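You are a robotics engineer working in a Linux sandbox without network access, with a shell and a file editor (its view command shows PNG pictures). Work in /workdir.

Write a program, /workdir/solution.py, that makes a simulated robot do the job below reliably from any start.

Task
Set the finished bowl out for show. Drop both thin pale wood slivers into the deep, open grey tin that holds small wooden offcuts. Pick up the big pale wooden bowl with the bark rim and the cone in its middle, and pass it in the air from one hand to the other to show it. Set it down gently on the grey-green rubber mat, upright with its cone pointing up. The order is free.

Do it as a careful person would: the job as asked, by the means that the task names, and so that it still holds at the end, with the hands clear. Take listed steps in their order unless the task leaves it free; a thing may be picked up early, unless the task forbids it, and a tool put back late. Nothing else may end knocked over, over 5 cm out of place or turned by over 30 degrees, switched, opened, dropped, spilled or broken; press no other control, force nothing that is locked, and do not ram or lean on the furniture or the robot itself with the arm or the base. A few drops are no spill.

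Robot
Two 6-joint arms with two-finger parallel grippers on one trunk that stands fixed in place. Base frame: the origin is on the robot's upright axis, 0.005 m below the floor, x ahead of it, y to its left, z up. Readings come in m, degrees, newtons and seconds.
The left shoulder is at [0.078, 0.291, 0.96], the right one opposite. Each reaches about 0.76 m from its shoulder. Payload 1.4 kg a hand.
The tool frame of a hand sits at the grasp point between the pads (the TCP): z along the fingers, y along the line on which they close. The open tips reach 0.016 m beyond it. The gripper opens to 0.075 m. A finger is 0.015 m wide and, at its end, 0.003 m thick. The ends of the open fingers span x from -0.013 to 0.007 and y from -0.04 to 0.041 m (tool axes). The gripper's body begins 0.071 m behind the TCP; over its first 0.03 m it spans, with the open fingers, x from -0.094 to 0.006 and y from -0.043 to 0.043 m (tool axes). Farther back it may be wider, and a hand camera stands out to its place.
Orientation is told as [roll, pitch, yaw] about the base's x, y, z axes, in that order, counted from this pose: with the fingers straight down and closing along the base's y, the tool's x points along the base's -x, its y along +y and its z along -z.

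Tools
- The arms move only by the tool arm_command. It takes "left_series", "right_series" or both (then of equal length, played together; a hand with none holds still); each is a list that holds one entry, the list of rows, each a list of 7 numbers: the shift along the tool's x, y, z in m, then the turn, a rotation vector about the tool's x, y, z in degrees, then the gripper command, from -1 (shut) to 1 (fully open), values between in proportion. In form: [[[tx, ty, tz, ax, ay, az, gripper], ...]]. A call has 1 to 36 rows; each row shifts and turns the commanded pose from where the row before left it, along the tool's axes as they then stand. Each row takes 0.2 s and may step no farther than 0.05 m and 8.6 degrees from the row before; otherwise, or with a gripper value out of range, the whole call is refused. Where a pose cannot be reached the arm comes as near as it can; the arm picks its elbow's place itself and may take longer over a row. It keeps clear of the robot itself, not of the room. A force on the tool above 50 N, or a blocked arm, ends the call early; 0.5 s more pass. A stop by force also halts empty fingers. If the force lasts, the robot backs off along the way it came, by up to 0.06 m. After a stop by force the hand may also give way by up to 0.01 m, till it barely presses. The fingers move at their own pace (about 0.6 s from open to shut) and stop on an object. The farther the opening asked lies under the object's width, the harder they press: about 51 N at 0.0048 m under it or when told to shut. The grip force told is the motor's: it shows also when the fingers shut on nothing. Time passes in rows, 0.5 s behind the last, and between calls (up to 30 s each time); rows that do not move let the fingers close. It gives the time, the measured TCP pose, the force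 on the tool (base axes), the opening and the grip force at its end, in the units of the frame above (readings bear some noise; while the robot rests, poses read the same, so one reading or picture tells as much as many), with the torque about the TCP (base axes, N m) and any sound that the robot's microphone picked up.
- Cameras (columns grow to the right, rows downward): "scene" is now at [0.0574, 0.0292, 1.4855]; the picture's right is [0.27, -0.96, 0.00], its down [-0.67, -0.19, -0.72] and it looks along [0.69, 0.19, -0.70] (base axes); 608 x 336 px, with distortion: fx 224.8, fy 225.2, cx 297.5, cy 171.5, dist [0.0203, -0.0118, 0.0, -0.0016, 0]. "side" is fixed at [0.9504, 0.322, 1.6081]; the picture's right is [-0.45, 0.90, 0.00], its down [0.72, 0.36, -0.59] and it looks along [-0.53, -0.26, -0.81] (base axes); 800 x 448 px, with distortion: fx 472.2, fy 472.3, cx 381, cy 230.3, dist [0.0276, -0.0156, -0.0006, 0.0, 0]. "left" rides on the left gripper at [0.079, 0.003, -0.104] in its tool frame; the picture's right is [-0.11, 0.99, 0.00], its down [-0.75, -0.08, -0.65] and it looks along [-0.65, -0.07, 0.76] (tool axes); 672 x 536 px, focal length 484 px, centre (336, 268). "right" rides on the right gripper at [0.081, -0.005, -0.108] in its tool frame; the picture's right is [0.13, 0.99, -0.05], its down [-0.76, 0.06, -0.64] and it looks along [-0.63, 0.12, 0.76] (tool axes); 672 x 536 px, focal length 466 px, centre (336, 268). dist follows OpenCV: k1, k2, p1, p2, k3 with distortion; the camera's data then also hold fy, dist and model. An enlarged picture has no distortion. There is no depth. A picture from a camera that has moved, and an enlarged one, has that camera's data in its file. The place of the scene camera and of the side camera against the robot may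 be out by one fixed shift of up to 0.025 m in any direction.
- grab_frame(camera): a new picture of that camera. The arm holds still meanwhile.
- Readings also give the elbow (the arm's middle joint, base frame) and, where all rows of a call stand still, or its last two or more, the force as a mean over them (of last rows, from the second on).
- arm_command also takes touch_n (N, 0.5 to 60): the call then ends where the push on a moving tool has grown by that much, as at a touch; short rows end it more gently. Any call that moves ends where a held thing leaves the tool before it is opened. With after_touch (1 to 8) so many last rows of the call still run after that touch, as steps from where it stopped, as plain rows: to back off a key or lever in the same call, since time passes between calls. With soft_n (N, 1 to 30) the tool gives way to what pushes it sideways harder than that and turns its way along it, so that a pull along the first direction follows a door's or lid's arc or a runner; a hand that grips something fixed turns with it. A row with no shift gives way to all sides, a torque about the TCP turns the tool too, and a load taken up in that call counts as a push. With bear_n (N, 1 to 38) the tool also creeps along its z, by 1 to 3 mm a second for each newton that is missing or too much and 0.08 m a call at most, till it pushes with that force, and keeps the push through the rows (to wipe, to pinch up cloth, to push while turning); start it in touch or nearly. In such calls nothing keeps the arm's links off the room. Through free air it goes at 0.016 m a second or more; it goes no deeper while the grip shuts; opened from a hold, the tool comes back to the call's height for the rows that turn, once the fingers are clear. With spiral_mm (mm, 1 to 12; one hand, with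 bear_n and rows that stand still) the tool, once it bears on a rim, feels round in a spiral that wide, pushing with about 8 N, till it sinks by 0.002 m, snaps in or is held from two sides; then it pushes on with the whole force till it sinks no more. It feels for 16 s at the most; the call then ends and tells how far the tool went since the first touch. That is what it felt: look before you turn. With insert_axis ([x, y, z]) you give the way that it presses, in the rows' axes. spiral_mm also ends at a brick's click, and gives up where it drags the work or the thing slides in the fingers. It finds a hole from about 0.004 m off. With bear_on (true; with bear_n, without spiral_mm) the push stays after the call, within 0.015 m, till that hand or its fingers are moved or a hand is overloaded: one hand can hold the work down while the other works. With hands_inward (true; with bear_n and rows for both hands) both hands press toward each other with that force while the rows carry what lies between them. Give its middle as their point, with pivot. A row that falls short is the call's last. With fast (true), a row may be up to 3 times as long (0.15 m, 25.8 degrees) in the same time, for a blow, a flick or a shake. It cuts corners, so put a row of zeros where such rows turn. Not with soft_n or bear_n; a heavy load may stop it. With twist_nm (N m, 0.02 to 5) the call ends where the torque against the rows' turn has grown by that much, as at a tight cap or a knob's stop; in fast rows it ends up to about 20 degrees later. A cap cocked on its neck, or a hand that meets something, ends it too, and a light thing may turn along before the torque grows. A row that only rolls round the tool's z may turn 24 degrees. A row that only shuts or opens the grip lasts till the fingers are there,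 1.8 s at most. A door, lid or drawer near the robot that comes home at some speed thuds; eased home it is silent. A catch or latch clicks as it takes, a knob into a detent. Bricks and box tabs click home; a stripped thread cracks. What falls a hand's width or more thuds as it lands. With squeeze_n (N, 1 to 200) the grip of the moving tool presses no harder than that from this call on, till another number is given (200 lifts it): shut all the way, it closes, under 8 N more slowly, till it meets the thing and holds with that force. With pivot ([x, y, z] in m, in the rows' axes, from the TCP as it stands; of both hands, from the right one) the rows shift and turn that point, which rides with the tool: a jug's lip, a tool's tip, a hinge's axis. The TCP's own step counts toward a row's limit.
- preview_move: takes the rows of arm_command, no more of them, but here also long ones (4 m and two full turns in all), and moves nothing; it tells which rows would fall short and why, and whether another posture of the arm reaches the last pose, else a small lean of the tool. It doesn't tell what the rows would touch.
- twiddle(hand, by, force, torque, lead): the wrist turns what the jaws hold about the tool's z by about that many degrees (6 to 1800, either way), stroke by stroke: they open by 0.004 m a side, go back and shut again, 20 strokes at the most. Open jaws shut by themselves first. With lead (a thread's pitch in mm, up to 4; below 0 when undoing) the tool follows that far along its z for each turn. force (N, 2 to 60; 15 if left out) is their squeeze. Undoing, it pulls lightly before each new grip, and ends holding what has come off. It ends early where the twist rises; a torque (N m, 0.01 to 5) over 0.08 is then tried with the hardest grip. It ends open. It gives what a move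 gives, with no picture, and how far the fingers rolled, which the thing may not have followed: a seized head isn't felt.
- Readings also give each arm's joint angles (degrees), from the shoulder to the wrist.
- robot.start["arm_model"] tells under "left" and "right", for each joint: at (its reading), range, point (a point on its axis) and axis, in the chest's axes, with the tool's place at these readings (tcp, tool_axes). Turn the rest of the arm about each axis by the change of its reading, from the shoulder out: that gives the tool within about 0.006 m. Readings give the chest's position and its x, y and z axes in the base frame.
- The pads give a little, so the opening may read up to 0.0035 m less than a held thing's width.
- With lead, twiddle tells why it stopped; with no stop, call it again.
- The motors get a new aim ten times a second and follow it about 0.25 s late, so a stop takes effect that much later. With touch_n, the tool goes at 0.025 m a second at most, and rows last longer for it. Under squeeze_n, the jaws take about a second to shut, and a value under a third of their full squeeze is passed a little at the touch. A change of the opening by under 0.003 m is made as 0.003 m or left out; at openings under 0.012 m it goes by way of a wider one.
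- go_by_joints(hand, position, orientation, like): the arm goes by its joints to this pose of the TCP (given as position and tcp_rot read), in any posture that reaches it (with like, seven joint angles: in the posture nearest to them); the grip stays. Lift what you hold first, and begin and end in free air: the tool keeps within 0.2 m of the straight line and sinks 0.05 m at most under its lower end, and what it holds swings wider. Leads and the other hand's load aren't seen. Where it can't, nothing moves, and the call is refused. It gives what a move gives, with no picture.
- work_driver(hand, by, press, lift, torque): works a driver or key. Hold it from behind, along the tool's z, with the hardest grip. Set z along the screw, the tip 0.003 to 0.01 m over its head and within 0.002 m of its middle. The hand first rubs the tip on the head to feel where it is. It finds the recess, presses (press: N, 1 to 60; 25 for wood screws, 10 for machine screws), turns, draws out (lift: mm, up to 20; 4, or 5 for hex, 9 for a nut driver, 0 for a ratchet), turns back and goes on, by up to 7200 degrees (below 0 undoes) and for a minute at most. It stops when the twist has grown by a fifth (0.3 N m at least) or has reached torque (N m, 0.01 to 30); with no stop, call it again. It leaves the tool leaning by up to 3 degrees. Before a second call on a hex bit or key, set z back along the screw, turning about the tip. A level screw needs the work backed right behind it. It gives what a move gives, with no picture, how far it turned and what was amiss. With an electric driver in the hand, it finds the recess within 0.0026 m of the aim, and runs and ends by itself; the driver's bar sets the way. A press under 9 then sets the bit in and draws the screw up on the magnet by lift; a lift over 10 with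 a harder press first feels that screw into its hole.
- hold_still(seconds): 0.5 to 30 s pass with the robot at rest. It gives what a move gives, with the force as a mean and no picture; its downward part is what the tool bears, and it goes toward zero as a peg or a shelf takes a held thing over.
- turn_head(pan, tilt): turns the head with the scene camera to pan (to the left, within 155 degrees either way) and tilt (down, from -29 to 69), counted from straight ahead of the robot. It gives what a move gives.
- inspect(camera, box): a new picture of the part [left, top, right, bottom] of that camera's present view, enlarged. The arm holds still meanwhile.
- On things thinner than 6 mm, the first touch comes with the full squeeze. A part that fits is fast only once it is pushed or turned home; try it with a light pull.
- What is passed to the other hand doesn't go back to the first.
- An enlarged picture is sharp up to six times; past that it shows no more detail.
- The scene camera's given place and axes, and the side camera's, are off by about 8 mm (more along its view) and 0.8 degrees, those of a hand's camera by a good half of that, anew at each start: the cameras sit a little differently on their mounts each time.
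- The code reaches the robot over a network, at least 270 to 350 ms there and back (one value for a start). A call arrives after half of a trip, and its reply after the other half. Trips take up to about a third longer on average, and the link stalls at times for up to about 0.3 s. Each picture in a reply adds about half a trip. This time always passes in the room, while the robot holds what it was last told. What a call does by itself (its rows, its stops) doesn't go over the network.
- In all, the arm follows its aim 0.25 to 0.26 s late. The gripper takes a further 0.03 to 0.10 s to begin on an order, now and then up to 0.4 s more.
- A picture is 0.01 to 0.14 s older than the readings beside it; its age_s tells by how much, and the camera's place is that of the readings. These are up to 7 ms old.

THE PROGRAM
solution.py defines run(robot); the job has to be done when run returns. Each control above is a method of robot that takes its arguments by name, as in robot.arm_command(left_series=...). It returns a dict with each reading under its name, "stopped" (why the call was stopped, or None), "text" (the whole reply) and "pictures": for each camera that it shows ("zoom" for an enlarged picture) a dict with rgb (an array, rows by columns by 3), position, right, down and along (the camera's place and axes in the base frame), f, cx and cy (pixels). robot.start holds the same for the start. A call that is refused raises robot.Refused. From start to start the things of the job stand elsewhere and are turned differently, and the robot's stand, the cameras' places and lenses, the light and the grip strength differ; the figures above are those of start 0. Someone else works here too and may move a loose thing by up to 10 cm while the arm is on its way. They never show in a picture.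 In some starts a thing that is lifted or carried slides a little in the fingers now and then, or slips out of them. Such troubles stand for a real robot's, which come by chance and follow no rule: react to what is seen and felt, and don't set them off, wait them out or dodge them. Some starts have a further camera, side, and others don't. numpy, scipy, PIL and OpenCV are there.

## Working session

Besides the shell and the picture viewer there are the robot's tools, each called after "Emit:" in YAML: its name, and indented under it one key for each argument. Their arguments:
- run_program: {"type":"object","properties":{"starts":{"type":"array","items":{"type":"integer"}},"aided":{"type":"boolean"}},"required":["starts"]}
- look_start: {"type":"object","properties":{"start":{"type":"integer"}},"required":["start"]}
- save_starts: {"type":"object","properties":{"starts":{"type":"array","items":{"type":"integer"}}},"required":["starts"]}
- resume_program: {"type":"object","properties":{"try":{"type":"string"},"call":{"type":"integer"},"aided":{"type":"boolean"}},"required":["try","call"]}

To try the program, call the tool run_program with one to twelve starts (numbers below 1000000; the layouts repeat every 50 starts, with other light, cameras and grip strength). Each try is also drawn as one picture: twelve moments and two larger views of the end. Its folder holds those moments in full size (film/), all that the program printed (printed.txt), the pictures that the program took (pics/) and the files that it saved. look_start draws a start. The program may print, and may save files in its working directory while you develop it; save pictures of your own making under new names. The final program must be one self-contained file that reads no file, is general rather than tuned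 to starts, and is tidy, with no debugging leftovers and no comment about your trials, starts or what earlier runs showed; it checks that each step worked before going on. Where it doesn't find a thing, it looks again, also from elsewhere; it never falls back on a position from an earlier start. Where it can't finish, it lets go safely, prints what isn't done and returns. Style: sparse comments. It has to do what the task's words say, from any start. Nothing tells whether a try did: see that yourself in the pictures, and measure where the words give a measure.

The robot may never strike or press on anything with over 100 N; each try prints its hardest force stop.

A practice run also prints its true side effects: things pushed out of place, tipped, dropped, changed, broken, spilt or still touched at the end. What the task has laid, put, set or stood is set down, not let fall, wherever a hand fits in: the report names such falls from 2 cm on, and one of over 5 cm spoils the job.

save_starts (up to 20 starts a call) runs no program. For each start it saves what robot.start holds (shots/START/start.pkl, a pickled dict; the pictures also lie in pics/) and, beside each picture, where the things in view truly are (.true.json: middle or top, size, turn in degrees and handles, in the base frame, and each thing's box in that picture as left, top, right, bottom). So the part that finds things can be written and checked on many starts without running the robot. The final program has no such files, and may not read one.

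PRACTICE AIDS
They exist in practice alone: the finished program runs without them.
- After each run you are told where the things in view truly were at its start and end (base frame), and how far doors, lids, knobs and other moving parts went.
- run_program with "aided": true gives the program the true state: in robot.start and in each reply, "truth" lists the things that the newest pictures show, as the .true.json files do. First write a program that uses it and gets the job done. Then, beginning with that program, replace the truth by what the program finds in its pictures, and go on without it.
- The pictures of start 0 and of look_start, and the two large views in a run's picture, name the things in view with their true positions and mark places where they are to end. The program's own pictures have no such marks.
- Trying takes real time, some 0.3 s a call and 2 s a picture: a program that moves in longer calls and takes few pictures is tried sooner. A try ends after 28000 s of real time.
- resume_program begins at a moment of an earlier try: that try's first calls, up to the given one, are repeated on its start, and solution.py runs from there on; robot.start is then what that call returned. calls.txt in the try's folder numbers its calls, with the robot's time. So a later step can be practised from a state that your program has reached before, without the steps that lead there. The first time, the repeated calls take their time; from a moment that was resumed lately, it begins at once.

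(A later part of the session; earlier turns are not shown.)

```bash
cd /workdir/dev; cat parts/35_body.py parts/40_bench.py
```

```text
class Leg:
    """One hand's part in a move: through these joint angles, to this load and opening."""

    def __init__(self, hand, path=(), weight=None, opening=None, trim=None):
        self.hand = hand
        self.path = subdivide([hand.aim, *hand.arm.within(path if len(path) else [hand.aim])], 4)
        poses = [hand.arm.pose(q) for q in self.path]
        self.marks = np.cumsum([0] + [span(a, b) + 1e-6 for a, b in zip(poses, poses[1:])])
        self.length = self.marks[-1]
        opening = hand.opening if opening is None else opening
        self.ends = [(hand.weight, hand.weight if weight is None else weight),
                     (opening if len(path) else hand.opening, opening),
                     (hand.trim, hand.trim * np.exp(-(self.length / 0.05) ** 2) if trim is None else trim)]

    def row(self, share):
        """Advance the hand's aim to this share of the way, and give the row that does so."""
        hand = self.hand
        hand.aim = np.array([np.interp(share * self.length, self.marks, angles) for angles in self.path.T])
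        hand.weight, hand.opening, hand.trim = (a + (b - a) * share for a, b in self.ends)
        before, hand.told = hand.told, hand.arm.pose(hand.command())
        shift, turn = compose(inverse(before), hand.told)
        return [*shift.tolist(), *rotation_vector(turn).tolist(), float(np.clip(2 * hand.opening / WIDEST - 1, -1, 1))]


class Body:
    """Moves the arms and takes the pictures."""

    def __init__(self, robot, belief):
        self.robot, self.belief = robot, belief
        self.hands = [Hand(name, robot.start, belief) for name in ("left", "right")]
        belief.assume("scene", 0, [0.012, 0.012, 0.015, 0.7, 0.7, 0.7])
        self.overview = self.gaze = None

    def read(self, reply):
        for hand in self.hands:
            hand.read(reply)

    def move(self, *legs, speed=0.2, seconds=0.6, rest=1, **options):
        """Play the legs together, easing in and out."""
        rows = max(seconds, max(leg.length for leg in legs) / speed) / 0.2
        calls = int(np.ceil(rows / 28))
        ramp = np.arange(int(np.ceil(rows / calls)) + 3) / 3 + 1 / 6
        pace = np.tile(np.minimum(1, np.minimum(ramp, ramp[::-1])), calls)
        for shares in np.split(np.cumsum(pace) / np.cumsum(pace)[-1], calls):
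            series = {leg.hand.name + "_series": [[leg.row(share) for share in [*shares, *[shares[-1]] * rest]]]
                      for leg in legs}
            try:
                reply = self.robot.arm_command(**series, **options)
                trouble = reply["stopped"] or next((key for key in reply if "as far as" in key), None)
            except self.robot.Refused as refusal:
                reply, trouble = self.robot.hold_still(seconds=0.5), str(refusal)
            self.read(reply)
            if trouble:
                for leg in legs:
                    self.resume(leg.hand)
                raise Setback(f"a move was cut short: {trouble}")

    def resume(self, hand):
        """Give the arm a known aim again, where it now is."""
        hand.resume()
        p, R = hand.told
        try:
            self.read(self.robot.go_by_joints(
                hand=hand.name, position=p.tolist(), like=np.insert(hand.q, 2, 0).tolist(),
                orientation=Rotation.from_matrix(R @ DOWN).as_euler("xyz", degrees=True).tolist()))
        except self.robot.Refused:
            hand.told = hand.arm.pose(hand.q)

    def settle(self, hand, within=0.002):
        """Trim the command until the readings agree with the aim."""
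        for _ in range(3):
            if np.linalg.norm(hand.pose()[0] - hand.pose(hand.aim)[0]) < within:
                break
            self.move(Leg(hand, trim=np.clip(hand.trim + 0.9 * (hand.aim - hand.q), -3, 3)), seconds=0.2)

    def hide_arms(self, view):
        for hand in self.hands:
            if hand is not view.hand:
                for ball in hand.surface(1.4):
                    view.hide(ball)
        return view

    def look_around(self, pan, tilt):
        if self.gaze != (pan, tilt):
            self.read(self.robot.turn_head(pan=pan, tilt=tilt))
            self.belief.loosen("scene", [0.002] * 3 + [0.1] * 3)
            self.gaze = pan, tilt
        self.overview = View(self.robot.grab_frame(camera="scene")["pictures"]["scene"], self.belief, "scene")
        return self.hide_arms(self.overview)

    def zoom(self, middle, reach):
        """An enlarged picture from the head of what lies round this place."""
        self.overview.place()
        uv = self.overview.project(middle + reach * toward(np.arange(0.0, 360.0, 30.0)))
        size = np.array(self.overview.free.shape[::-1])
        low = np.clip(uv.min(0), 0, size - 20)
        box = np.append(low, np.clip(uv.max(0), low + 20, size)).astype(int).tolist()
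        picture = self.robot.inspect(camera="scene", box=box)["pictures"]["zoom"]
        self.belief.loosen("scene", [0.0002] * 3 + [0.02] * 3)
        return self.hide_arms(View(picture, self.belief, "scene"))

    def look_from(self, hand):
        """A picture from the hand, whose camera is first set right by the fingers that it shows."""
        hand.forget_play()
        view = View(self.robot.grab_frame(camera=hand.name)["pictures"][hand.name], self.belief, hand.name, hand)
        if hand.opening > 0:
            self.belief.fit(view, [], view.finger_outline, rough=0.0002, need=0.7)
        view.hide_gripper()
        return self.hide_arms(view)
def ring(radius, z, angles):
    """Points and tangents of a level arc about the origin, brighter outside."""
    return toward(angles) * np.reshape(radius, (-1, 1)) + UP * np.reshape(z, (-1, 1)), toward(angles + 90)


def tint(rgb):
    """Warmth (red over blue) and redness (red over green), as logarithms."""
    level = np.log(rgb + 8)
    return level[..., :1] - level[..., :0:-1]


class Bench:
    """What stands on the bench, and how it is found in pictures."""

    ANGLES = np.arange(0.0, 360.0, 2.0)

    def __init__(self, belief):
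        self.belief = belief
        self.radii = self.flaws = self.top = self.eye = None
        self.clutter = np.zeros((0, 3))

    @property
    def height(self):
        return self.belief["mat"][2] - MAT_THICKNESS if "mat" in self.belief else PLATE_TOP

    @property
    def mat(self):
        return self.belief["mat"][:3]

    @property
    def tin(self):
        """The middle of the tin's mouth."""
        x, y, _, depth = self.belief["tin"]
        return np.array([x, y, self.height + depth])

    @property
    def bowl(self):
        """The pose of the bowl's foot."""
        x, y, z, roll, pitch, yaw = self.belief["bowl"]
        return np.array([x, y, self.height + z]), rotation([roll, pitch, 0]) @ rotation(UP * yaw)

    def expect_bowl(self, pose, shift, turn):
        p, R = pose
        axis = np.cross(UP, R[:, 2])
        tilt = unit(axis) * np.degrees(np.arctan2(np.linalg.norm(axis), R[2, 2]))
        yaw = heading((rotation(-tilt) @ R)[:, 0])
        spread = np.append(np.ones(3) * shift, np.ones(3) * turn)
        self.belief.assume("bowl", [p[0], p[1], p[2] - self.height, tilt[0], tilt[1], yaw], spread)

    def below(self, pose):
        """The pose in which the bowl would stand right below this one."""
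        z = self.mat[2] if self.on_mat(pose[0], grow=0.02) else self.height
        return pose[0] * FLAT + z * UP, rotation(UP * heading(pose[1][:, 0]))

    def wood_colour(self, view):
        """The colour of the bench top in this picture."""
        grid = level_grid([0.38, -0.45], [0.75, 0.6], 0.008, self.height)
        colours = view.colours(grid)[view.sees(grid)]
        if len(colours) < 50:
            colours = view.rgb.reshape(-1, 3)[::50]
        warm = colours[colours[:, 0] >= np.percentile(colours[:, 0], 90) * 0.7]
        return np.median(warm, 0)

    def on_mat(self, point, grow=0.0):
        yaw, length, width = self.belief["mat"][3:]
        return (np.abs((point - self.mat) @ rotation(UP * yaw))[:2] < [length / 2 + grow, width / 2 + grow]).all()

    def mat_corners(self):
        yaw, length, width = self.belief["mat"][3:]
        corners = np.array([[1, -1, 0], [1, 1, 0], [-1, 1, 0], [-1, -1, 0]]) * [length / 2, width / 2, 0]
        return self.mat + corners @ rotation(UP * yaw).T

    def expect_mat(self, eye, middle, yaw, side):
        """Take it that the mat lies about here, at a distance from the eye that is yet to be found."""
        self.belief.assume("mat", [*middle, yaw, side, side], [0.006, 0.006, 0.0001, 3, 0.006, 0.006])
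        self.belief.loosen_along("mat", np.array([*(middle - eye), 0, side, side]) * 0.08)

    def fit_mat(self, view, need=0.55):
        along = np.linspace(0.04, 0.96, 24)[:, None, None]
        corners = self.mat_corners()
        facing = (np.cross(np.roll(corners, -1, 0) - corners, UP) * (view.p - corners)).sum(1) > 0

        def outline():
            starts = self.mat_corners()
            sides = np.roll(starts, -1, 0) - starts
            points = starts + along * sides - np.outer(facing, UP) * MAT_THICKNESS
            return points.reshape(-1, 3), np.tile(unit(sides), (len(along), 1))
        return self.belief.fit(view, ["mat"], outline, need=need)

    def spot_mats(self, view):
        """Dark, even squares on wood, as if at a usual bench height: middle, turn and side of the likeliest."""
        step, band, found = 0.005, 4, []
        plan = level_grid([-0.6, -0.6], [0.6, 0.6], step, 0.0)
        for yaw in range(-45, 45, 5):
            grid = plan @ rotation(UP * yaw).T + [0.5, 0.0, USUAL_HEIGHT]
            light = sample(view.light, view.project(grid))
            warmth = tint(view.colours(grid))[..., 0]
            woodiness = light + warmth
            allowed = view.sees(grid) & (np.abs(grid[..., 0] - 0.55) < 0.3)
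            for side in range(31, 63, 2):
                inner = cv2.blur(woodiness, (side - 2, side - 2))
                uneven = np.sqrt(np.maximum(cv2.blur(woodiness ** 2, (side - 2, side - 2)) - inner ** 2, 0))
                rises = []
                for axis, way in itertools.product((0, 1), (1, -1)):
                    strip = cv2.blur(woodiness, (band - 1, side) if axis else (side, band - 1))
                    rises.append(np.roll(strip, way * ((side + band) // 2), axis)
                                 - np.roll(strip, way * ((side - band) // 2), axis))
                score = (np.min(rises, 0) + 0.5 * np.mean(rises, 0) - uneven) * allowed
                at = np.unravel_index(score.argmax(), score.shape)
                found.append((score[at], grid[at], yaw, side * step))
        best = []
        for score, middle, yaw, side in sorted(found, key=first, reverse=True):
            if score > 0.15 and all(np.linalg.norm(middle - other[0]) > 0.1 for other in best):
                best.append((middle, yaw, side))
        return best[:3]

    def track_mat(self, view):
        """Follow the mat by as much of it as shows; tells whether it has been moved."""
        step, wood, found = 0.003, self.wood_colour(view), []
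        _, _, _, yaw, length, width = self.belief["mat"]
        plan = level_grid([-0.3, -0.3], [0.3, 0.3], step, 0.0)
        distance = np.linalg.norm(plan, axis=-1)
        for turn in range(-30, 31, 5):
            grid = self.mat + plan @ rotation(UP * (yaw + turn)).T
            colours = view.colours(grid)
            rubber = (tint(colours)[..., 0] < tint(wood)[0] - 0.22) & (colours[..., 0] < 0.85 * wood[0])
            counts = view.sees(grid) & self.on_top(grid, 0.03)
            area = cv2.blur((2.0 * rubber - 1) * counts, (int(length / step) | 1, int(width / step) | 1)) * length * width
            score = area - 0.002 * distance - 1e-5 * abs(turn) - (distance > 0.15)
            if turn == 0:
                unmoved = area[distance < 0.008].max()
            found.append((score.max(), grid[np.unravel_index(score.argmax(), score.shape)], yaw + turn))
        score, middle, yaw = max(found, key=first)
        moved = score > unmoved + 0.0006
        if moved:
            self.belief["mat"] = [*middle, yaw, length, width]
            self.belief.loosen("mat", [0.008, 0.008, 0, 4, 0, 0])
        self.fit_mat(view)
        return moved

    @staticmethod
    def tin_outline(radius, depth, away):
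        """The far wall against the bright lip, the lip against the near wall, and that against the bench."""
        far = ring(radius - 0.002, depth, np.linspace(-100, 100, 40) + away)
        near = ring(radius, depth - 0.002, np.linspace(120, 240, 24) + away)
        foot = ring(radius - 0.001, 0.0, np.linspace(100, 260, 24) + away)
        return np.vstack([far[0], near[0], foot[0]]), np.vstack([far[1], -near[1], foot[1]])

    def fit_tin(self, view):
        away = heading(self.tin - view.p)

        def outline():
            x, y, radius, depth = self.belief["tin"]
            points, tangents = self.tin_outline(radius, depth, away)
            return points + [x, y, self.height], tangents
        return self.belief.fit(view, ["mat", "tin"], outline, rough=0.0008, need=0.5)

    def spot_tins(self, view):
        """Places where something round, dark and grey stands, likeliest first."""
        wood = self.wood_colour(view)
        grey = np.clip((tint(wood)[0] - tint(view.rgb)[..., 0]) / 0.3, 0, 1)
        dark = np.clip(np.log(wood[0] / (view.rgb[..., 0] + 1)) / 0.6, 0, 1)
        tinny = cv2.GaussianBlur((dark * (0.5 + 0.5 * grey) * view.free).astype(np.float32), (0, 0), 0.7)
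        tinny[view.silhouette(self.mat_corners())] *= 0.4
        grid = level_grid([0.25, -0.75], [0.85, 0.75], 0.007, self.height)
        angles = np.arange(0.0, 360.0, 20.0)
        inside = sample(tinny, view.project(grid[:, :, None] + ring(0.034, 0.04, angles)[0])).mean(-1)
        around = sample(tinny, view.project(grid[:, :, None] + ring(0.074, 0.03, angles)[0])).mean(-1)
        score = inside - around - 0.5 * np.linalg.norm(grid - self.mat, axis=-1)
        return [grid[at] for at in peaks(score, 13, 8) if inside[at] - around[at] > 0.2]

    def holds_offcuts(self, view):
        """Whether the tin is deep, grey inside and has bits of wood in it."""
        _, _, radius, depth = self.belief["tin"]
        grid = level_grid([-radius] * 2, [radius] * 2, 0.0015, 0.0)
        warmth = tint(view.colours(self.tin + grid))[np.linalg.norm(grid, axis=-1) < 0.85 * radius, 0]
        wood = tint(self.wood_colour(view))[0]
        grey = np.percentile(warmth, 35)
        return depth > 0.8 * radius and wood - grey > 0.25 and (warmth > (grey + wood) / 2).mean() > 0.015

    def tin_points(self):
        _, _, radius, depth = self.belief["tin"]
        return np.vstack([self.tin + ring(radius, -z, self.ANGLES[::7])[0] for z in np.linspace(0, depth, 5)])

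    def rim(self):
        """The line where the bark meets the inside of the bowl, in the bowl's own axes."""
        _, _, x, y, z, size = self.belief["form"]
        radii = self.radii * size
        return ring(radii, z + WALL_RISE * (radii - radii.mean()), self.ANGLES)[0] + [x, y, 0]

    def shown_rim(self, eye):
        """Which points of the rim the bowl itself does not hide from this place."""
        cone, mouth = self.belief["form"][:2]
        rim = self.rim()
        sight = unit(compose(inverse(self.bowl), (eye, np.eye(3)))[0] - rim)
        rays = rim[:, None] + sight[:, None] * np.arange(0.015, 0.33, 0.01)[:, None]
        radius = np.hypot(rays[..., 0], rays[..., 1])
        beside = rim[np.round(heading(rays.T).T / 2).astype(int) % len(rim)]
        inward = np.hypot(beside[..., 0], beside[..., 1]) - radius
        in_wall = (inward > -0.008) & (rays[..., 2] < beside[..., 2] - WALL_RISE * inward + 0.002)
        in_cone = (rays[..., 2] < cone + 0.003) & (radius < mouth + 0.008 + 0.45 * (cone - rays[..., 2]))
        return ~(in_wall | in_cone).any(1)

    def bowl_outline(self, shown, with_mouth):
        """Points and tangents of this part of the rim, and of the cone's mouth, in the bowl's own axes."""
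        cone, mouth = self.belief["form"][:2]
        rim = self.rim()
        outline = np.array([rim, unit(np.roll(rim, 2, 0) - np.roll(rim, -2, 0))])[:, shown]
        return np.hstack([outline, ring(mouth, cone, self.ANGLES[::3])]) if with_mouth else outline

    def fit_bowl(self, view, need=0.55):
        p, R = self.bowl
        from_above = unit(view.p - p - R[:, 2] * self.belief["form"][0]) @ R[:, 2] > 0.3
        shown = self.shown_rim(view.p)

        def outline():
            place, axes = self.bowl
            points, tangents = self.bowl_outline(shown, from_above) @ axes.T
            return place + points, tangents
        return shown.any() and self.belief.fit(view, ["mat", "bowl", "form"], outline, rough=0.001, need=need)

    def spot_lying_bowls(self, view):
        """Poses near its last one in which the bowl may lie on its wall, likeliest first."""
        p, R = self.below(self.bowl)
        feet = level_grid(p - 0.15, p + 0.15, 0.006, p[2] + FOOT_RADIUS * np.sin(np.radians(LYING_TILT))).reshape(-1, 3)
        outline, reach, found = self.bowl_outline(slice(None), True)[:, ::5], 0.004 * view.pixels_per_metre(p), []
        for way, turn in itertools.product(range(0, 360, 15), range(-40, 41, 10)):
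            axes = rotation(LYING_TILT * toward(way)) @ rotation(UP * turn) @ R
            points, tangents = outline @ axes.T
            score = np.clip(view.contrast(*view.trace(feet[:, None] + points, tangents), reach), 0, 0.3).mean(1)
            found.append((score.max(), (feet[score.argmax()], axes)))
        return [pose for _, pose in sorted(found, key=first, reverse=True)[:4]]

    def rim_grips(self):
        """Tool poses that clamp the wall, in the bowl's axes, each with a measure of its drawbacks."""
        grips, rim = [], self.rim()
        for index in range(0, len(rim), 5):
            angle = self.ANGLES[index]
            drawback = (self.radii[index] - self.radii.min()) / 0.04
            drawback += 20 * shortfall(np.abs(wrap(self.flaws - angle)).min(initial=180), 30)
            inward = -unit(toward(angle) + WALL_RISE * UP)
            normal = unit(UP - WALL_RISE * toward(angle))
            for flip in (1, -1):
                axes = np.stack([flip * np.cross(normal, inward), flip * normal, inward], 1)
                grips.append(((rim[index] + GRIP_DEPTH * inward - 0.005 * normal, axes), drawback))
        return grips

    def bowl_points(self, pose):
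        """Points all over the bowl's underside, rim and cone."""
        rim = self.rim()[::3]
        cone, mouth = self.belief["form"][:2]
        edge = rim + 0.006 * toward(self.ANGLES[::3])
        wall = [edge - (toward(self.ANGLES[::3]) + WALL_RISE * UP) * inward - 0.008 * UP
                for inward in (0, 0.02, 0.04, 0.06)]
        points = np.vstack([rim, *wall, ring(mouth + 0.003, cone, self.ANGLES[::12])[0]])
        return pose[0] + points @ pose[1].T

    def follow_rim(self, view, mouth, size):
        """Follow the bark round the cone whose mouth shows at this pixel: foot, radii and clearness."""
        foot = view.on_level(mouth, self.height + CONE_HEIGHT * size) - UP * CONE_HEIGHT * size
        radii = size * np.arange(0.68, 1.4, 0.008)
        spokes = toward(self.ANGLES)[:, None] * radii[:, None]
        points = foot + spokes + UP * (RIM_HEIGHT * size + WALL_RISE * (radii - size))[:, None]
        light = sample(view.light, view.project(points))
        fall = np.roll(light, 2, 1) - np.roll(light, -2, 1)
        dimmed = np.maximum.accumulate(light, 1) - np.roll(light, 3, 1)
        gain = (np.clip(fall, -0.1, 0.25) + 0.1 * fall - 0.5 * np.clip(dimmed - 0.1, 0, 0.4))
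        gain *= ndimage.minimum_filter1d(view.sees(points), 7, 1)
        gain[:, :3] = gain[:, -3:] = 0
        jumps = 0.012 * np.abs(np.subtract.outer(*[np.arange(len(radii))] * 2)) ** 1.5
        total, choices, count = np.zeros(len(radii)), [], len(self.ANGLES)
        for row in np.vstack([gain[-30:], gain, gain[:30]]):
            options = total - jumps
            choices.append(options.argmax(1))
            total = options.max(1) + row
        path = [total.argmax()]
        for choice in choices[:0:-1]:
            path.append(choice[path[-1]])
        path = np.array(path[::-1][30:30 + count])
        return foot, radii[path], (gain[np.arange(count), path] > 0.08).mean()

    def spot_bowls(self, view, low, high):
        """Dark mouths in pale wood with bark all round them: their places, likeliest first."""
        size = 0.14
        grid = level_grid(low, high, 0.004, self.height + CONE_HEIGHT * size)
        light = sample(view.light, view.project(grid))
        soft = cv2.GaussianBlur(light, (0, 0), 1.0)
        around = [np.roll(soft, np.round(10 * toward(angle)[:2]).astype(int), (0, 1)) for angle in self.ANGLES[::15]]
        hollow = cv2.filter2D(light, -1, disc(13) / disc(13).sum())
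        score = (0.7 * np.mean(around, 0) + 0.3 * np.min(around, 0) - hollow)
        score *= ndimage.minimum_filter(view.sees(grid), 11)
        found = [(self.follow_rim(view, view.project(grid[at]), size)[2], grid[at])
                 for at in peaks(score, 15, 6) if score[at] > 0.15]
        return [mouth for _, mouth in sorted(found, key=first, reverse=True)]

    def find_bowl(self, view, mouth):
        """Measure the standing bowl whose cone opens at about this place; the first time, learn its form."""
        self.belief.assume("mouth", [*mouth[:2], 0.025], [0.006, 0.006, 0.003])

        def outline():
            x, y, radius = self.belief["mouth"]
            points, tangents = ring(radius, mouth[2], self.ANGLES[::3])
            return points + [x, y, 0], tangents
        if not self.belief.fit(view, ["mouth"], outline, need=0.7):
            return False
        x, y, radius = self.belief["mouth"]
        pixel, size = view.project([x, y, mouth[2]]), radius / MOUTH_RADIUS
        for _ in range(3):
            foot, radii, clearness = self.follow_rim(view, pixel, size)
            size = radii.mean()
        if clearness < 0.75 or not 0.1 < size < 0.19:
            return False
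        if "form" in self.belief:
            misfits = [np.abs(np.roll(self.radii, k) - radii).mean() for k in range(len(radii))]
            self.expect_bowl((foot, rotation(UP * self.ANGLES[np.argmin(misfits)])), [0.006, 0.006, 0.003], 2.5)
            return self.fit_bowl(view, need=0.7)
        self.radii = ndimage.gaussian_filter1d(radii, 1.5, mode="wrap")
        self.belief.assume("form", [CONE_HEIGHT * size, radius, 0, 0, RIM_HEIGHT * size, 1],
                           [0.003, 0.002, 0.002, 0.002, 0.003, 0.02])
        self.expect_bowl((foot, np.eye(3)), [0.008, 0.008, 0.001], 0.1)
        inward = (toward(self.ANGLES) + WALL_RISE * UP)[:, None] * np.linspace(0.008, 0.025, 8)[:, None]
        wall = sample(view.light, view.project(foot + self.rim()[:, None] - inward)).mean(1)
        stained = ndimage.median_filter(wall, 25, mode="wrap") - wall > 0.15
        notched = ndimage.median_filter(radii, 17, mode="wrap") - radii > 0.006
        self.flaws = self.ANGLES[stained | notched]
        return self.fit_bowl(view)

    def on_top(self, points, margin):
        """Whether these points lie over the bench top, at least so far from its edges."""
        corner, axes, size = self.top
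        inward = (points - corner) @ axes.T
        return ((inward > margin) & (inward < size - margin)).all(-1)

    def find_top(self, view, bare):
        """Find the oblong that best covers the bare wood, and give points all over its inner part."""
        best = -np.inf, None
        for yaw in range(-24, 25, 2):
            grid = level_grid([0.1, -1.1], [0.9, 1.1], 0.0125, self.height) @ rotation(UP * yaw).T
            gain = (sample(bare.astype(np.float32), view.project(grid)) - 0.5) * view.sees(grid)
            rows = slice(len(grid) * 2 // 5, len(grid) * 2 // 3)
            for _ in range(2):
                columns = best_run(gain[rows].sum(0))
                rows = best_run(gain[:, columns].sum(1))
            best = max(best, (gain[rows, columns].sum(), grid[rows, columns]), key=first)
        top = best[1]
        sides = np.array([top[0, -1], top[-1, 0]]) - top[0, 0]
        self.top = top[0, 0], unit(sides), np.array([np.inf, np.linalg.norm(sides[1])])
        return top[2:-2, 3:].reshape(-1, 3)

    def known_things(self, view):
        mask = view.silhouette(self.mat_corners(), 3)
        if "tin" in self.belief:
            mask |= view.silhouette(self.tin_points(), 3)
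        if "bowl" in self.belief:
            points = self.bowl_points(self.bowl)
            mask |= view.silhouette(np.vstack([points, points * FLAT + self.height * UP]), 4)
        return mask

    def map_clutter(self, view):
        """Stack up points wherever something other than plain wood rises from the bench top."""
        wood, known = self.wood_colour(view), self.known_things(view)
        off_tint = np.abs(tint(view.rgb) - tint(wood)) / [0.16, 0.075]
        glaring = view.rgb[..., 0] > 245
        bare = (off_tint.max(-1) < 1 + glaring) & (view.rgb[..., 0] > 0.45 * wood[0]) | known
        top = self.find_top(view, bare)
        edges = (cv2.morphologyEx(view.light, cv2.MORPH_GRADIENT, disc(3)) > 0.13) & view.silhouette(top) & ~known
        bare &= cv2.morphologyEx(edges * view.free, cv2.MORPH_CLOSE, disc(11)) == 0
        columns = top[:, None] + UP * np.arange(0.01, 0.3, 0.015)[:, None]
        evidence = sample((0.35 - bare) * view.free, view.project(columns))
        # Against the room behind the bench, a thing cannot be told from nothing.
        evidence[~self.on_top(view.behind(columns, self.height), 0)] = 0.02
        filled = np.arange(columns.shape[1]) <= evidence.cumsum(1).argmax(1)[:, None]
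        self.clutter, self.eye = columns[filled & (evidence[:, :2].min(1) > 0.05)[:, None]], view.p

    def spot_slivers(self, view, middle, reach, shaded=False):
        """Thin pale strips that lie on the mat or the bench: middle, heading and length, clearest first."""
        grid = level_grid(middle[:2] - reach, middle[:2] + reach, 0.001, self.mat[2] + SLIVER_THICKNESS)
        rgb, wood = view.colours(grid), self.wood_colour(view)
        pale = np.log(rgb.min(-1) + 8)
        rise = pale - cv2.morphologyEx(pale, cv2.MORPH_OPEN, disc(21))
        mask = (rise > np.maximum(0.55 * cv2.dilate(rise, disc(9)), 0.2)) & view.sees(grid)
        labels, _ = ndimage.label(ndimage.binary_opening(mask, np.ones((2, 2))))
        pictured, found = np.pad(rgb.any(-1)[1:-1, 1:-1], 1), []
        for label, box in enumerate(ndimage.find_objects(labels), 1):
            box = tuple(slice(max(s.start - 9, 0), s.stop + 9) for s in box)
            blob = labels[box] == label
            border = ndimage.binary_dilation(blob, iterations=8) & ~ndimage.binary_dilation(blob, iterations=4)
            if not 90 < blob.sum() < 1100 or not pictured[box][border].all():
                continue
            centre = grid[box][blob].mean(0)
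            spreads, axes = np.linalg.eigh(np.cov(grid[box][blob][:, :2].T))
            width, length = np.sqrt(13 * np.abs(spreads))
            colour = np.median(rgb[box][blob], 0)
            clearness = np.median(pale[box][blob]) - np.percentile(pale[box][border], 80)
            slender = 0.022 < length < 0.09 and width < min(0.016, length / 2.2)
            white = tint(colour)[0] < tint(wood)[0] - 0.15 and clearness > 0.17
            bright = shaded or self.on_mat(centre) or colour[1] > 1.05 * wood[1]
            if slender and white and bright and self.on_top(centre, 0) and centre[0] < FARTHEST:
                if not self.on_mat(centre):
                    centre = view.behind(centre, self.height + SLIVER_THICKNESS)
                found.append((clearness, centre, heading(axes[:, 1]), length))
        return [entry[1:] for entry in sorted(found, key=first, reverse=True)]
```

```bash
cd /workdir/dev; cat parts/50_scout.py parts/60_planner.py
```

```text
class Scout:
    """Looks for the things and keeps track of them."""

    GAZES = (0, 55), (25, 50), (-25, 50), (0, 42)

    def __init__(self, body, bench):
        self.body, self.bench, self.belief = body, bench, bench.belief
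        self.pan = 0

    def face(self, point):
        self.pan = int(np.clip(heading(point), -20, 20))

    def look(self, gaze=GAZES[0]):
        return self.body.look_around(self.pan + gaze[0], gaze[1])

    def search(self, spot, fits):
        """Try what spot() makes out in the head's view, turning the head until something fits."""
        return any(self.belief.first_fitting(spot(self.look(gaze)), fits) for gaze in self.GAZES)

    def behind_things(self, view, tin=True):
        if "bowl" in self.belief:
            view.hide(self.bench.bowl_points(self.bench.bowl), 4)
        if tin and "tin" in self.belief:
            view.hide(self.bench.tin_points(), 4)
        return view

    def find_mat(self):
        def fits(found):
            self.bench.expect_mat(self.body.overview.p, *found)
            return self.bench.fit_mat(self.body.zoom(found[0], 0.85 * found[2]), need=0.75)
        return self.search(self.bench.spot_mats, fits)

    def mat_moved(self):
        return self.bench.track_mat(self.behind_things(self.body.zoom(self.bench.mat, 0.27)))

    def find_tin(self):
        def fits(place):
            self.belief.assume("tin", [*place[:2], 0.047, 0.058], [0.014, 0.014, 0.004, 0.006])
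            view = self.behind_things(self.body.zoom(self.bench.tin - 0.028 * UP, 0.11), tin=False)
            return self.bench.fit_tin(view) and self.bench.holds_offcuts(view)
        last_seen = [self.bench.tin] if "tin" in self.belief else []
        return self.search(lambda view: self.bench.spot_tins(view) + last_seen, fits)

    def find_standing_bowl(self):
        def spot(_):
            return self.bench.spot_bowls(self.body.zoom(self.bench.mat, 0.45), [0.2, -0.8], [0.9, 0.8])
        return self.search(spot, lambda mouth: self.bench.find_bowl(self.body.zoom(mouth - 0.04 * UP, 0.21), mouth))

    def find_lying_bowl(self):
        def fits(pose):
            self.bench.expect_bowl(pose, 0.008, 5)
            return self.bench.fit_bowl(self.body.zoom(pose[0] + 0.07 * UP, 0.22), need=0.8)
        return self.search(lambda _: self.bench.spot_lying_bowls(self.body.zoom(self.bench.bowl[0], 0.35)), fits)

    def survey(self):
        """Find everything anew; tells whether the tin and the bowl were seen."""
        bowl = self.find_standing_bowl() or "bowl" in self.belief and self.find_lying_bowl()
        tin = self.find_tin()
        self.bench.map_clutter(self.look())
        if self.mat_moved():
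            self.bench.map_clutter(self.body.overview)
        return tin, bowl

    def bowl_in_place(self, spreads=(None,)):
        """Whether the head finds the bowl where it is expected; None if the arms hide it."""
        def fits(spread):
            if spread:
                self.bench.expect_bowl(pose, *spread)
            return self.bench.fit_bowl(view, need=0.65)
        pose = self.bench.bowl
        view = self.body.zoom(pose[0] + 0.07 * UP, 0.22)
        if view.sees(self.bench.bowl_points(pose)).mean() > 0.4:
            return self.belief.first_fitting(spreads, fits)
        return None

    def follow_bowl(self, hand):
        """Measure how the bowl sits in this hand."""
        if not hand.holding:
            raise Setback("the bowl has slipped out")
        self.bench.expect_bowl(compose(hand.pose(), hand.held), 0.006, 2.5)
        if self.bowl_in_place([None, (0.012, 7), (0.025, 12)]) is False:
            raise Setback("the bowl does not sit in the hand as it did")
        hand.held = compose(inverse(hand.pose()), self.bench.bowl)

    def slivers(self, wanted):
        """The slivers that the head sees on and around the mat."""
        self.look()
        for reach in (0.2, 0.35):
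            view = self.behind_things(self.body.zoom(self.bench.mat, reach))
            found = self.bench.spot_slivers(view, self.bench.mat, reach)
            if len(found) >= wanted:
                break
        return found

    def follow_sliver(self, hand, sliver, trusted):
        """Measure the sliver anew from the hand above it; a trusted one need not show."""
        middle, _, length = sliver
        from_mat = middle - self.bench.mat
        view = self.behind_things(self.body.look_from(hand))
        self.bench.fit_mat(view)
        middle = self.bench.mat + from_mat
        for seen, direction, extent in self.bench.spot_slivers(view, middle, 0.08, shaded=True):
            hidden = max(length - extent, 0) / 2
            seen = seen + toward(direction) * np.clip((middle - seen) @ toward(direction), -hidden, hidden)
            if np.linalg.norm(seen - middle) < 0.02:
                return seen, direction, max(length, extent)
        if not trusted:
            raise Setback("the sliver no longer lies where it lay")
        return middle, *sliver[1:]
class Planner:
    """Chooses poses and ways by the arms' reach and by what stands around."""

    TOO_COSTLY = 40

    def __init__(self, bench, *clouds):
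        self.bench = bench
        tin = bench.tin_points() if "tin" in bench.belief else -UP
        self.things = cKDTree(np.vstack([bench.clutter, tin, *clouds]))

    def gaps(self, centres, radii):
        """How far each of these balls keeps from the things, and from what is below."""
        floor = np.maximum(self.bench.height, PLATE_TOP * (centres[:, 0] - radii < PLATE_FRONT))
        return self.things.query(centres, distance_upper_bound=0.12)[0] - radii, centres[:, 2] - radii - floor

    def cost(self, hand, pose, opening, held=None):
        q = hand.solve(pose)
        margin = hand.arm.margin(q)
        if margin < 0:
            return np.inf
        centres, radii = hand.balls(q, opening)
        things, floor = self.gaps(centres, radii)
        cost = (2 * shortfall(things[:4].min(), 0.015) + 8 * shortfall(things[4:].min(), 0.035)
                + 6 * shortfall(floor[4:].min(), 0.02))
        if held:
            margin = min(margin, hand.arm.margin(q - BOWL_WEIGHT * hand.arm.sag(q, held)))
            sight = unit(compose(pose, held)[0] + 0.1 * UP - self.bench.eye)
            cost += shortfall((np.linalg.norm(np.cross(centres - self.bench.eye, sight), axis=1) - radii).min(), 0.06)
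        return cost + 4 * shortfall(margin, 10)

    def cheapest(self, options, rest):
        """The least total of an option's own cost and rest(option), with that option."""
        best = np.inf, None
        for own, option in sorted(options, key=first):
            if own >= min(best[0], self.TOO_COSTLY):
                break
            best = min(best, (own + rest(option), option), key=first)
        return best if best[0] < self.TOO_COSTLY else (np.inf, None)

    def route(self, hand, goal, opening):
        """The shortest of several ways to these joint angles that keeps clear."""
        def gap(q):
            return np.min(self.gaps(*hand.balls(q, opening)))

        def detours(q):
            p, R = hand.pose(q)
            inward = unit((hand.arm.foot - p) * FLAT)
            moved = [hand.solve((p + up * UP + back * inward, R))
                     for up, back in ((0.05, 0), (0.12, 0.03), (0.2, 0.08), (0.03, 0.1))]
            inside = [np.clip(angles, hand.arm.low + 2, hand.arm.high - 2) for angles in moved]
            return [q, *inside, tucked(q[0])]

        def crowding(way):
            return 20 * min(shortfall(min(map(gap, subdivide([hand.aim, *way], 4))), wanted), 1.5)
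        wanted = np.clip(0.8 * min(gap(hand.aim), gap(goal)), 0.015, 0.04)
        ways = [[first, second, goal] for first in detours(hand.aim) for second in detours(goal)]
        lengths = [np.linalg.norm(np.diff([hand.aim, *way], axis=0), axis=1).sum() / 500 for way in ways]
        return self.cheapest(zip(lengths, ways), crowding)[1]

    def reach_down(self, hand, point, rise, opening, options):
        return self.cheapest(options, lambda angles: sum(
            self.cost(hand, tips_at(point + up * UP, leaning(*angles)), opening) for up in (0, rise)) / 2)

    def pinch(self, hand, sliver):
        """Cost and yaw, lean and tilt of the best pinch across the sliver."""
        options = [((twist / 20) ** 2 + ((lean - 20) / 25) ** 2 + (tilt / 6) ** 2, (sliver[1] + end + twist, lean, tilt))
                   for end in (0, 180) for twist in range(-50, 51, 10)
                   for lean in range(-10, 61, 5) for tilt in range(-12, 13, 6)]
        return self.reach_down(hand, sliver[0] - 0.01 * UP, 0.05, PINCH_OPENING, options)

    def release(self, hand, yaw, lean):
        """Cost and yaw, lean and tilt of the best way to hold a sliver, pinched like this, into the tin."""
        away = heading(self.bench.tin - hand.arm.foot)
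        options = [((wrap(away + turn - yaw) / 120) ** 2 + (turn / 60) ** 2 + ((new - lean) / 25) ** 2,
                    (away + turn, new, 0)) for turn in range(-75, 76, 15) for new in range(0, 71, 5)]
        return self.reach_down(hand, self.bench.tin - 0.015 * UP, 0.06, NARROW_OPENING, options)

    def room(self, pose):
        """The cost of the bowl's nearness to other things and to the bench's edge."""
        gap = self.things.query(self.bench.bowl_points(pose), distance_upper_bound=0.1)[0].min()
        return 8 * shortfall(gap, 0.025) + sum(not self.bench.on_top(pose[0], far) for far in (0.06, 0.08, 0.1)) ** 2

    def hold(self, hand, pose, grip):
        """The cost of holding the bowl like this, and of coming to it or leaving it."""
        tool = compose(pose, grip)
        if unit((tool[0] - hand.arm.foot) * FLAT) @ tool[1][:, 2] < -0.05:
            return np.inf
        return (self.cost(hand, tool, RIM_OPENING, inverse(grip))
                + self.cost(hand, backed_off(tool, STAND_OFF), RIM_OPENING))

    def stands(self):
        """Poses of the bowl on the mat, with their costs."""
        offsets = [0 * UP] + [far * toward(angle) for far in (0.018, 0.036) for angle in range(0, 360, 60)]
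        poses = [(self.bench.mat + offset, rotation(UP * yaw)) for offset in offsets for yaw in range(0, 360, 15)]
        return [((np.linalg.norm(pose[0] - self.bench.mat) / 0.018) ** 2 + self.room(pose), pose) for pose in poses]

    def stand(self, hand, grip, stands, yaw=None):
        """Cost and pose of the best way to set the bowl down from this grip, turning it little from yaw."""
        if yaw is not None:
            stands = [(cost + (wrap(heading(pose[1][:, 0]) - yaw) / 100) ** 2, pose) for cost, pose in stands]
        return self.cheapest(stands, lambda pose: self.hold(hand, pose, grip))

    def final_grips(self, hand):
        """Grips with the cost of setting the bowl down from them."""
        stands = self.stands()
        return [(drawback + self.stand(hand, grip, stands)[0], grip) for grip, drawback in self.bench.rim_grips()]

    def grip(self, hand, pose, grips, beside=None):
        """Cost and choice of the best of these grips, away from the other hand's grip."""
        if beside:
            grips = [(cost + 60 * shortfall(abs(wrap(heading(grip[0]) - heading(beside[0]))), 110), grip)
                     for cost, grip in grips]
        return self.cheapest(grips, lambda grip: self.hold(hand, pose, grip))

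    def aside(self, hand, point):
        """Cost and choice of a grip, and of a place for the bowl that leaves this point free."""
        p, R = self.bench.bowl
        picks = [(drawback + self.hold(hand, (p, R), grip), grip) for grip, drawback in self.bench.rim_grips()]
        options = []
        for far, angle in itertools.product((0.06, 0.1, 0.14), range(0, 360, 30)):
            pose = p + far * toward(angle), R
            own = self.room(pose) + 100 * shortfall(np.linalg.norm(pose[0] - point), 0.25) + 50 * max(pose[0][0] - p[0], 0)
            options += [(own + cost + far, (grip, pose)) for cost, grip in picks]
        return self.cheapest(options, lambda option: self.hold(hand, option[1], option[0]))

    def righting(self, hand):
        """Cost and choice of a grip, on the raised side if it can be, to roll the lying bowl onto its foot."""
        lying = self.bench.bowl
        grips = [(drawback + self.hold(hand, self.bench.below(lying), grip) + 10 * (1 - lying[1][2] @ unit(grip[0])), grip)
                 for grip, drawback in self.bench.rim_grips()]
        return self.grip(hand, lying, grips)

    def handover(self, giver, taker, final_grips):
        """Cost and choice of the first hand's grip and of the pose in which it offers the bowl."""
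        start, mat = self.bench.bowl, self.bench.mat
        picks = [(drawback + self.hold(giver, start, grip), grip) for grip, drawback in self.bench.rim_grips()]
        options = []
        for share, nearer, turn in itertools.product((0, 0.25, 0.5, 0.75), (-0.04, 0, 0.04, 0.08), range(-90, 91, 15)):
            place = mat + share * (start[0] - mat) + [-nearer, 0, SHOW_HEIGHT]
            pose = place, rotation(UP * (heading(start[1][:, 0]) + turn))
            own = self.room(pose) + (turn / 90) ** 2 + (nearer / 0.1) ** 2 + (share - 0.4) ** 2
            options += [(own + cost, (grip, pose)) for cost, grip in picks]

        def rest(option):
            cost = self.hold(giver, option[1], option[0])
            return cost if cost > self.TOO_COSTLY else cost + self.grip(taker, option[1], final_grips, option[0])[0]
        return self.cheapest(options, rest)
```

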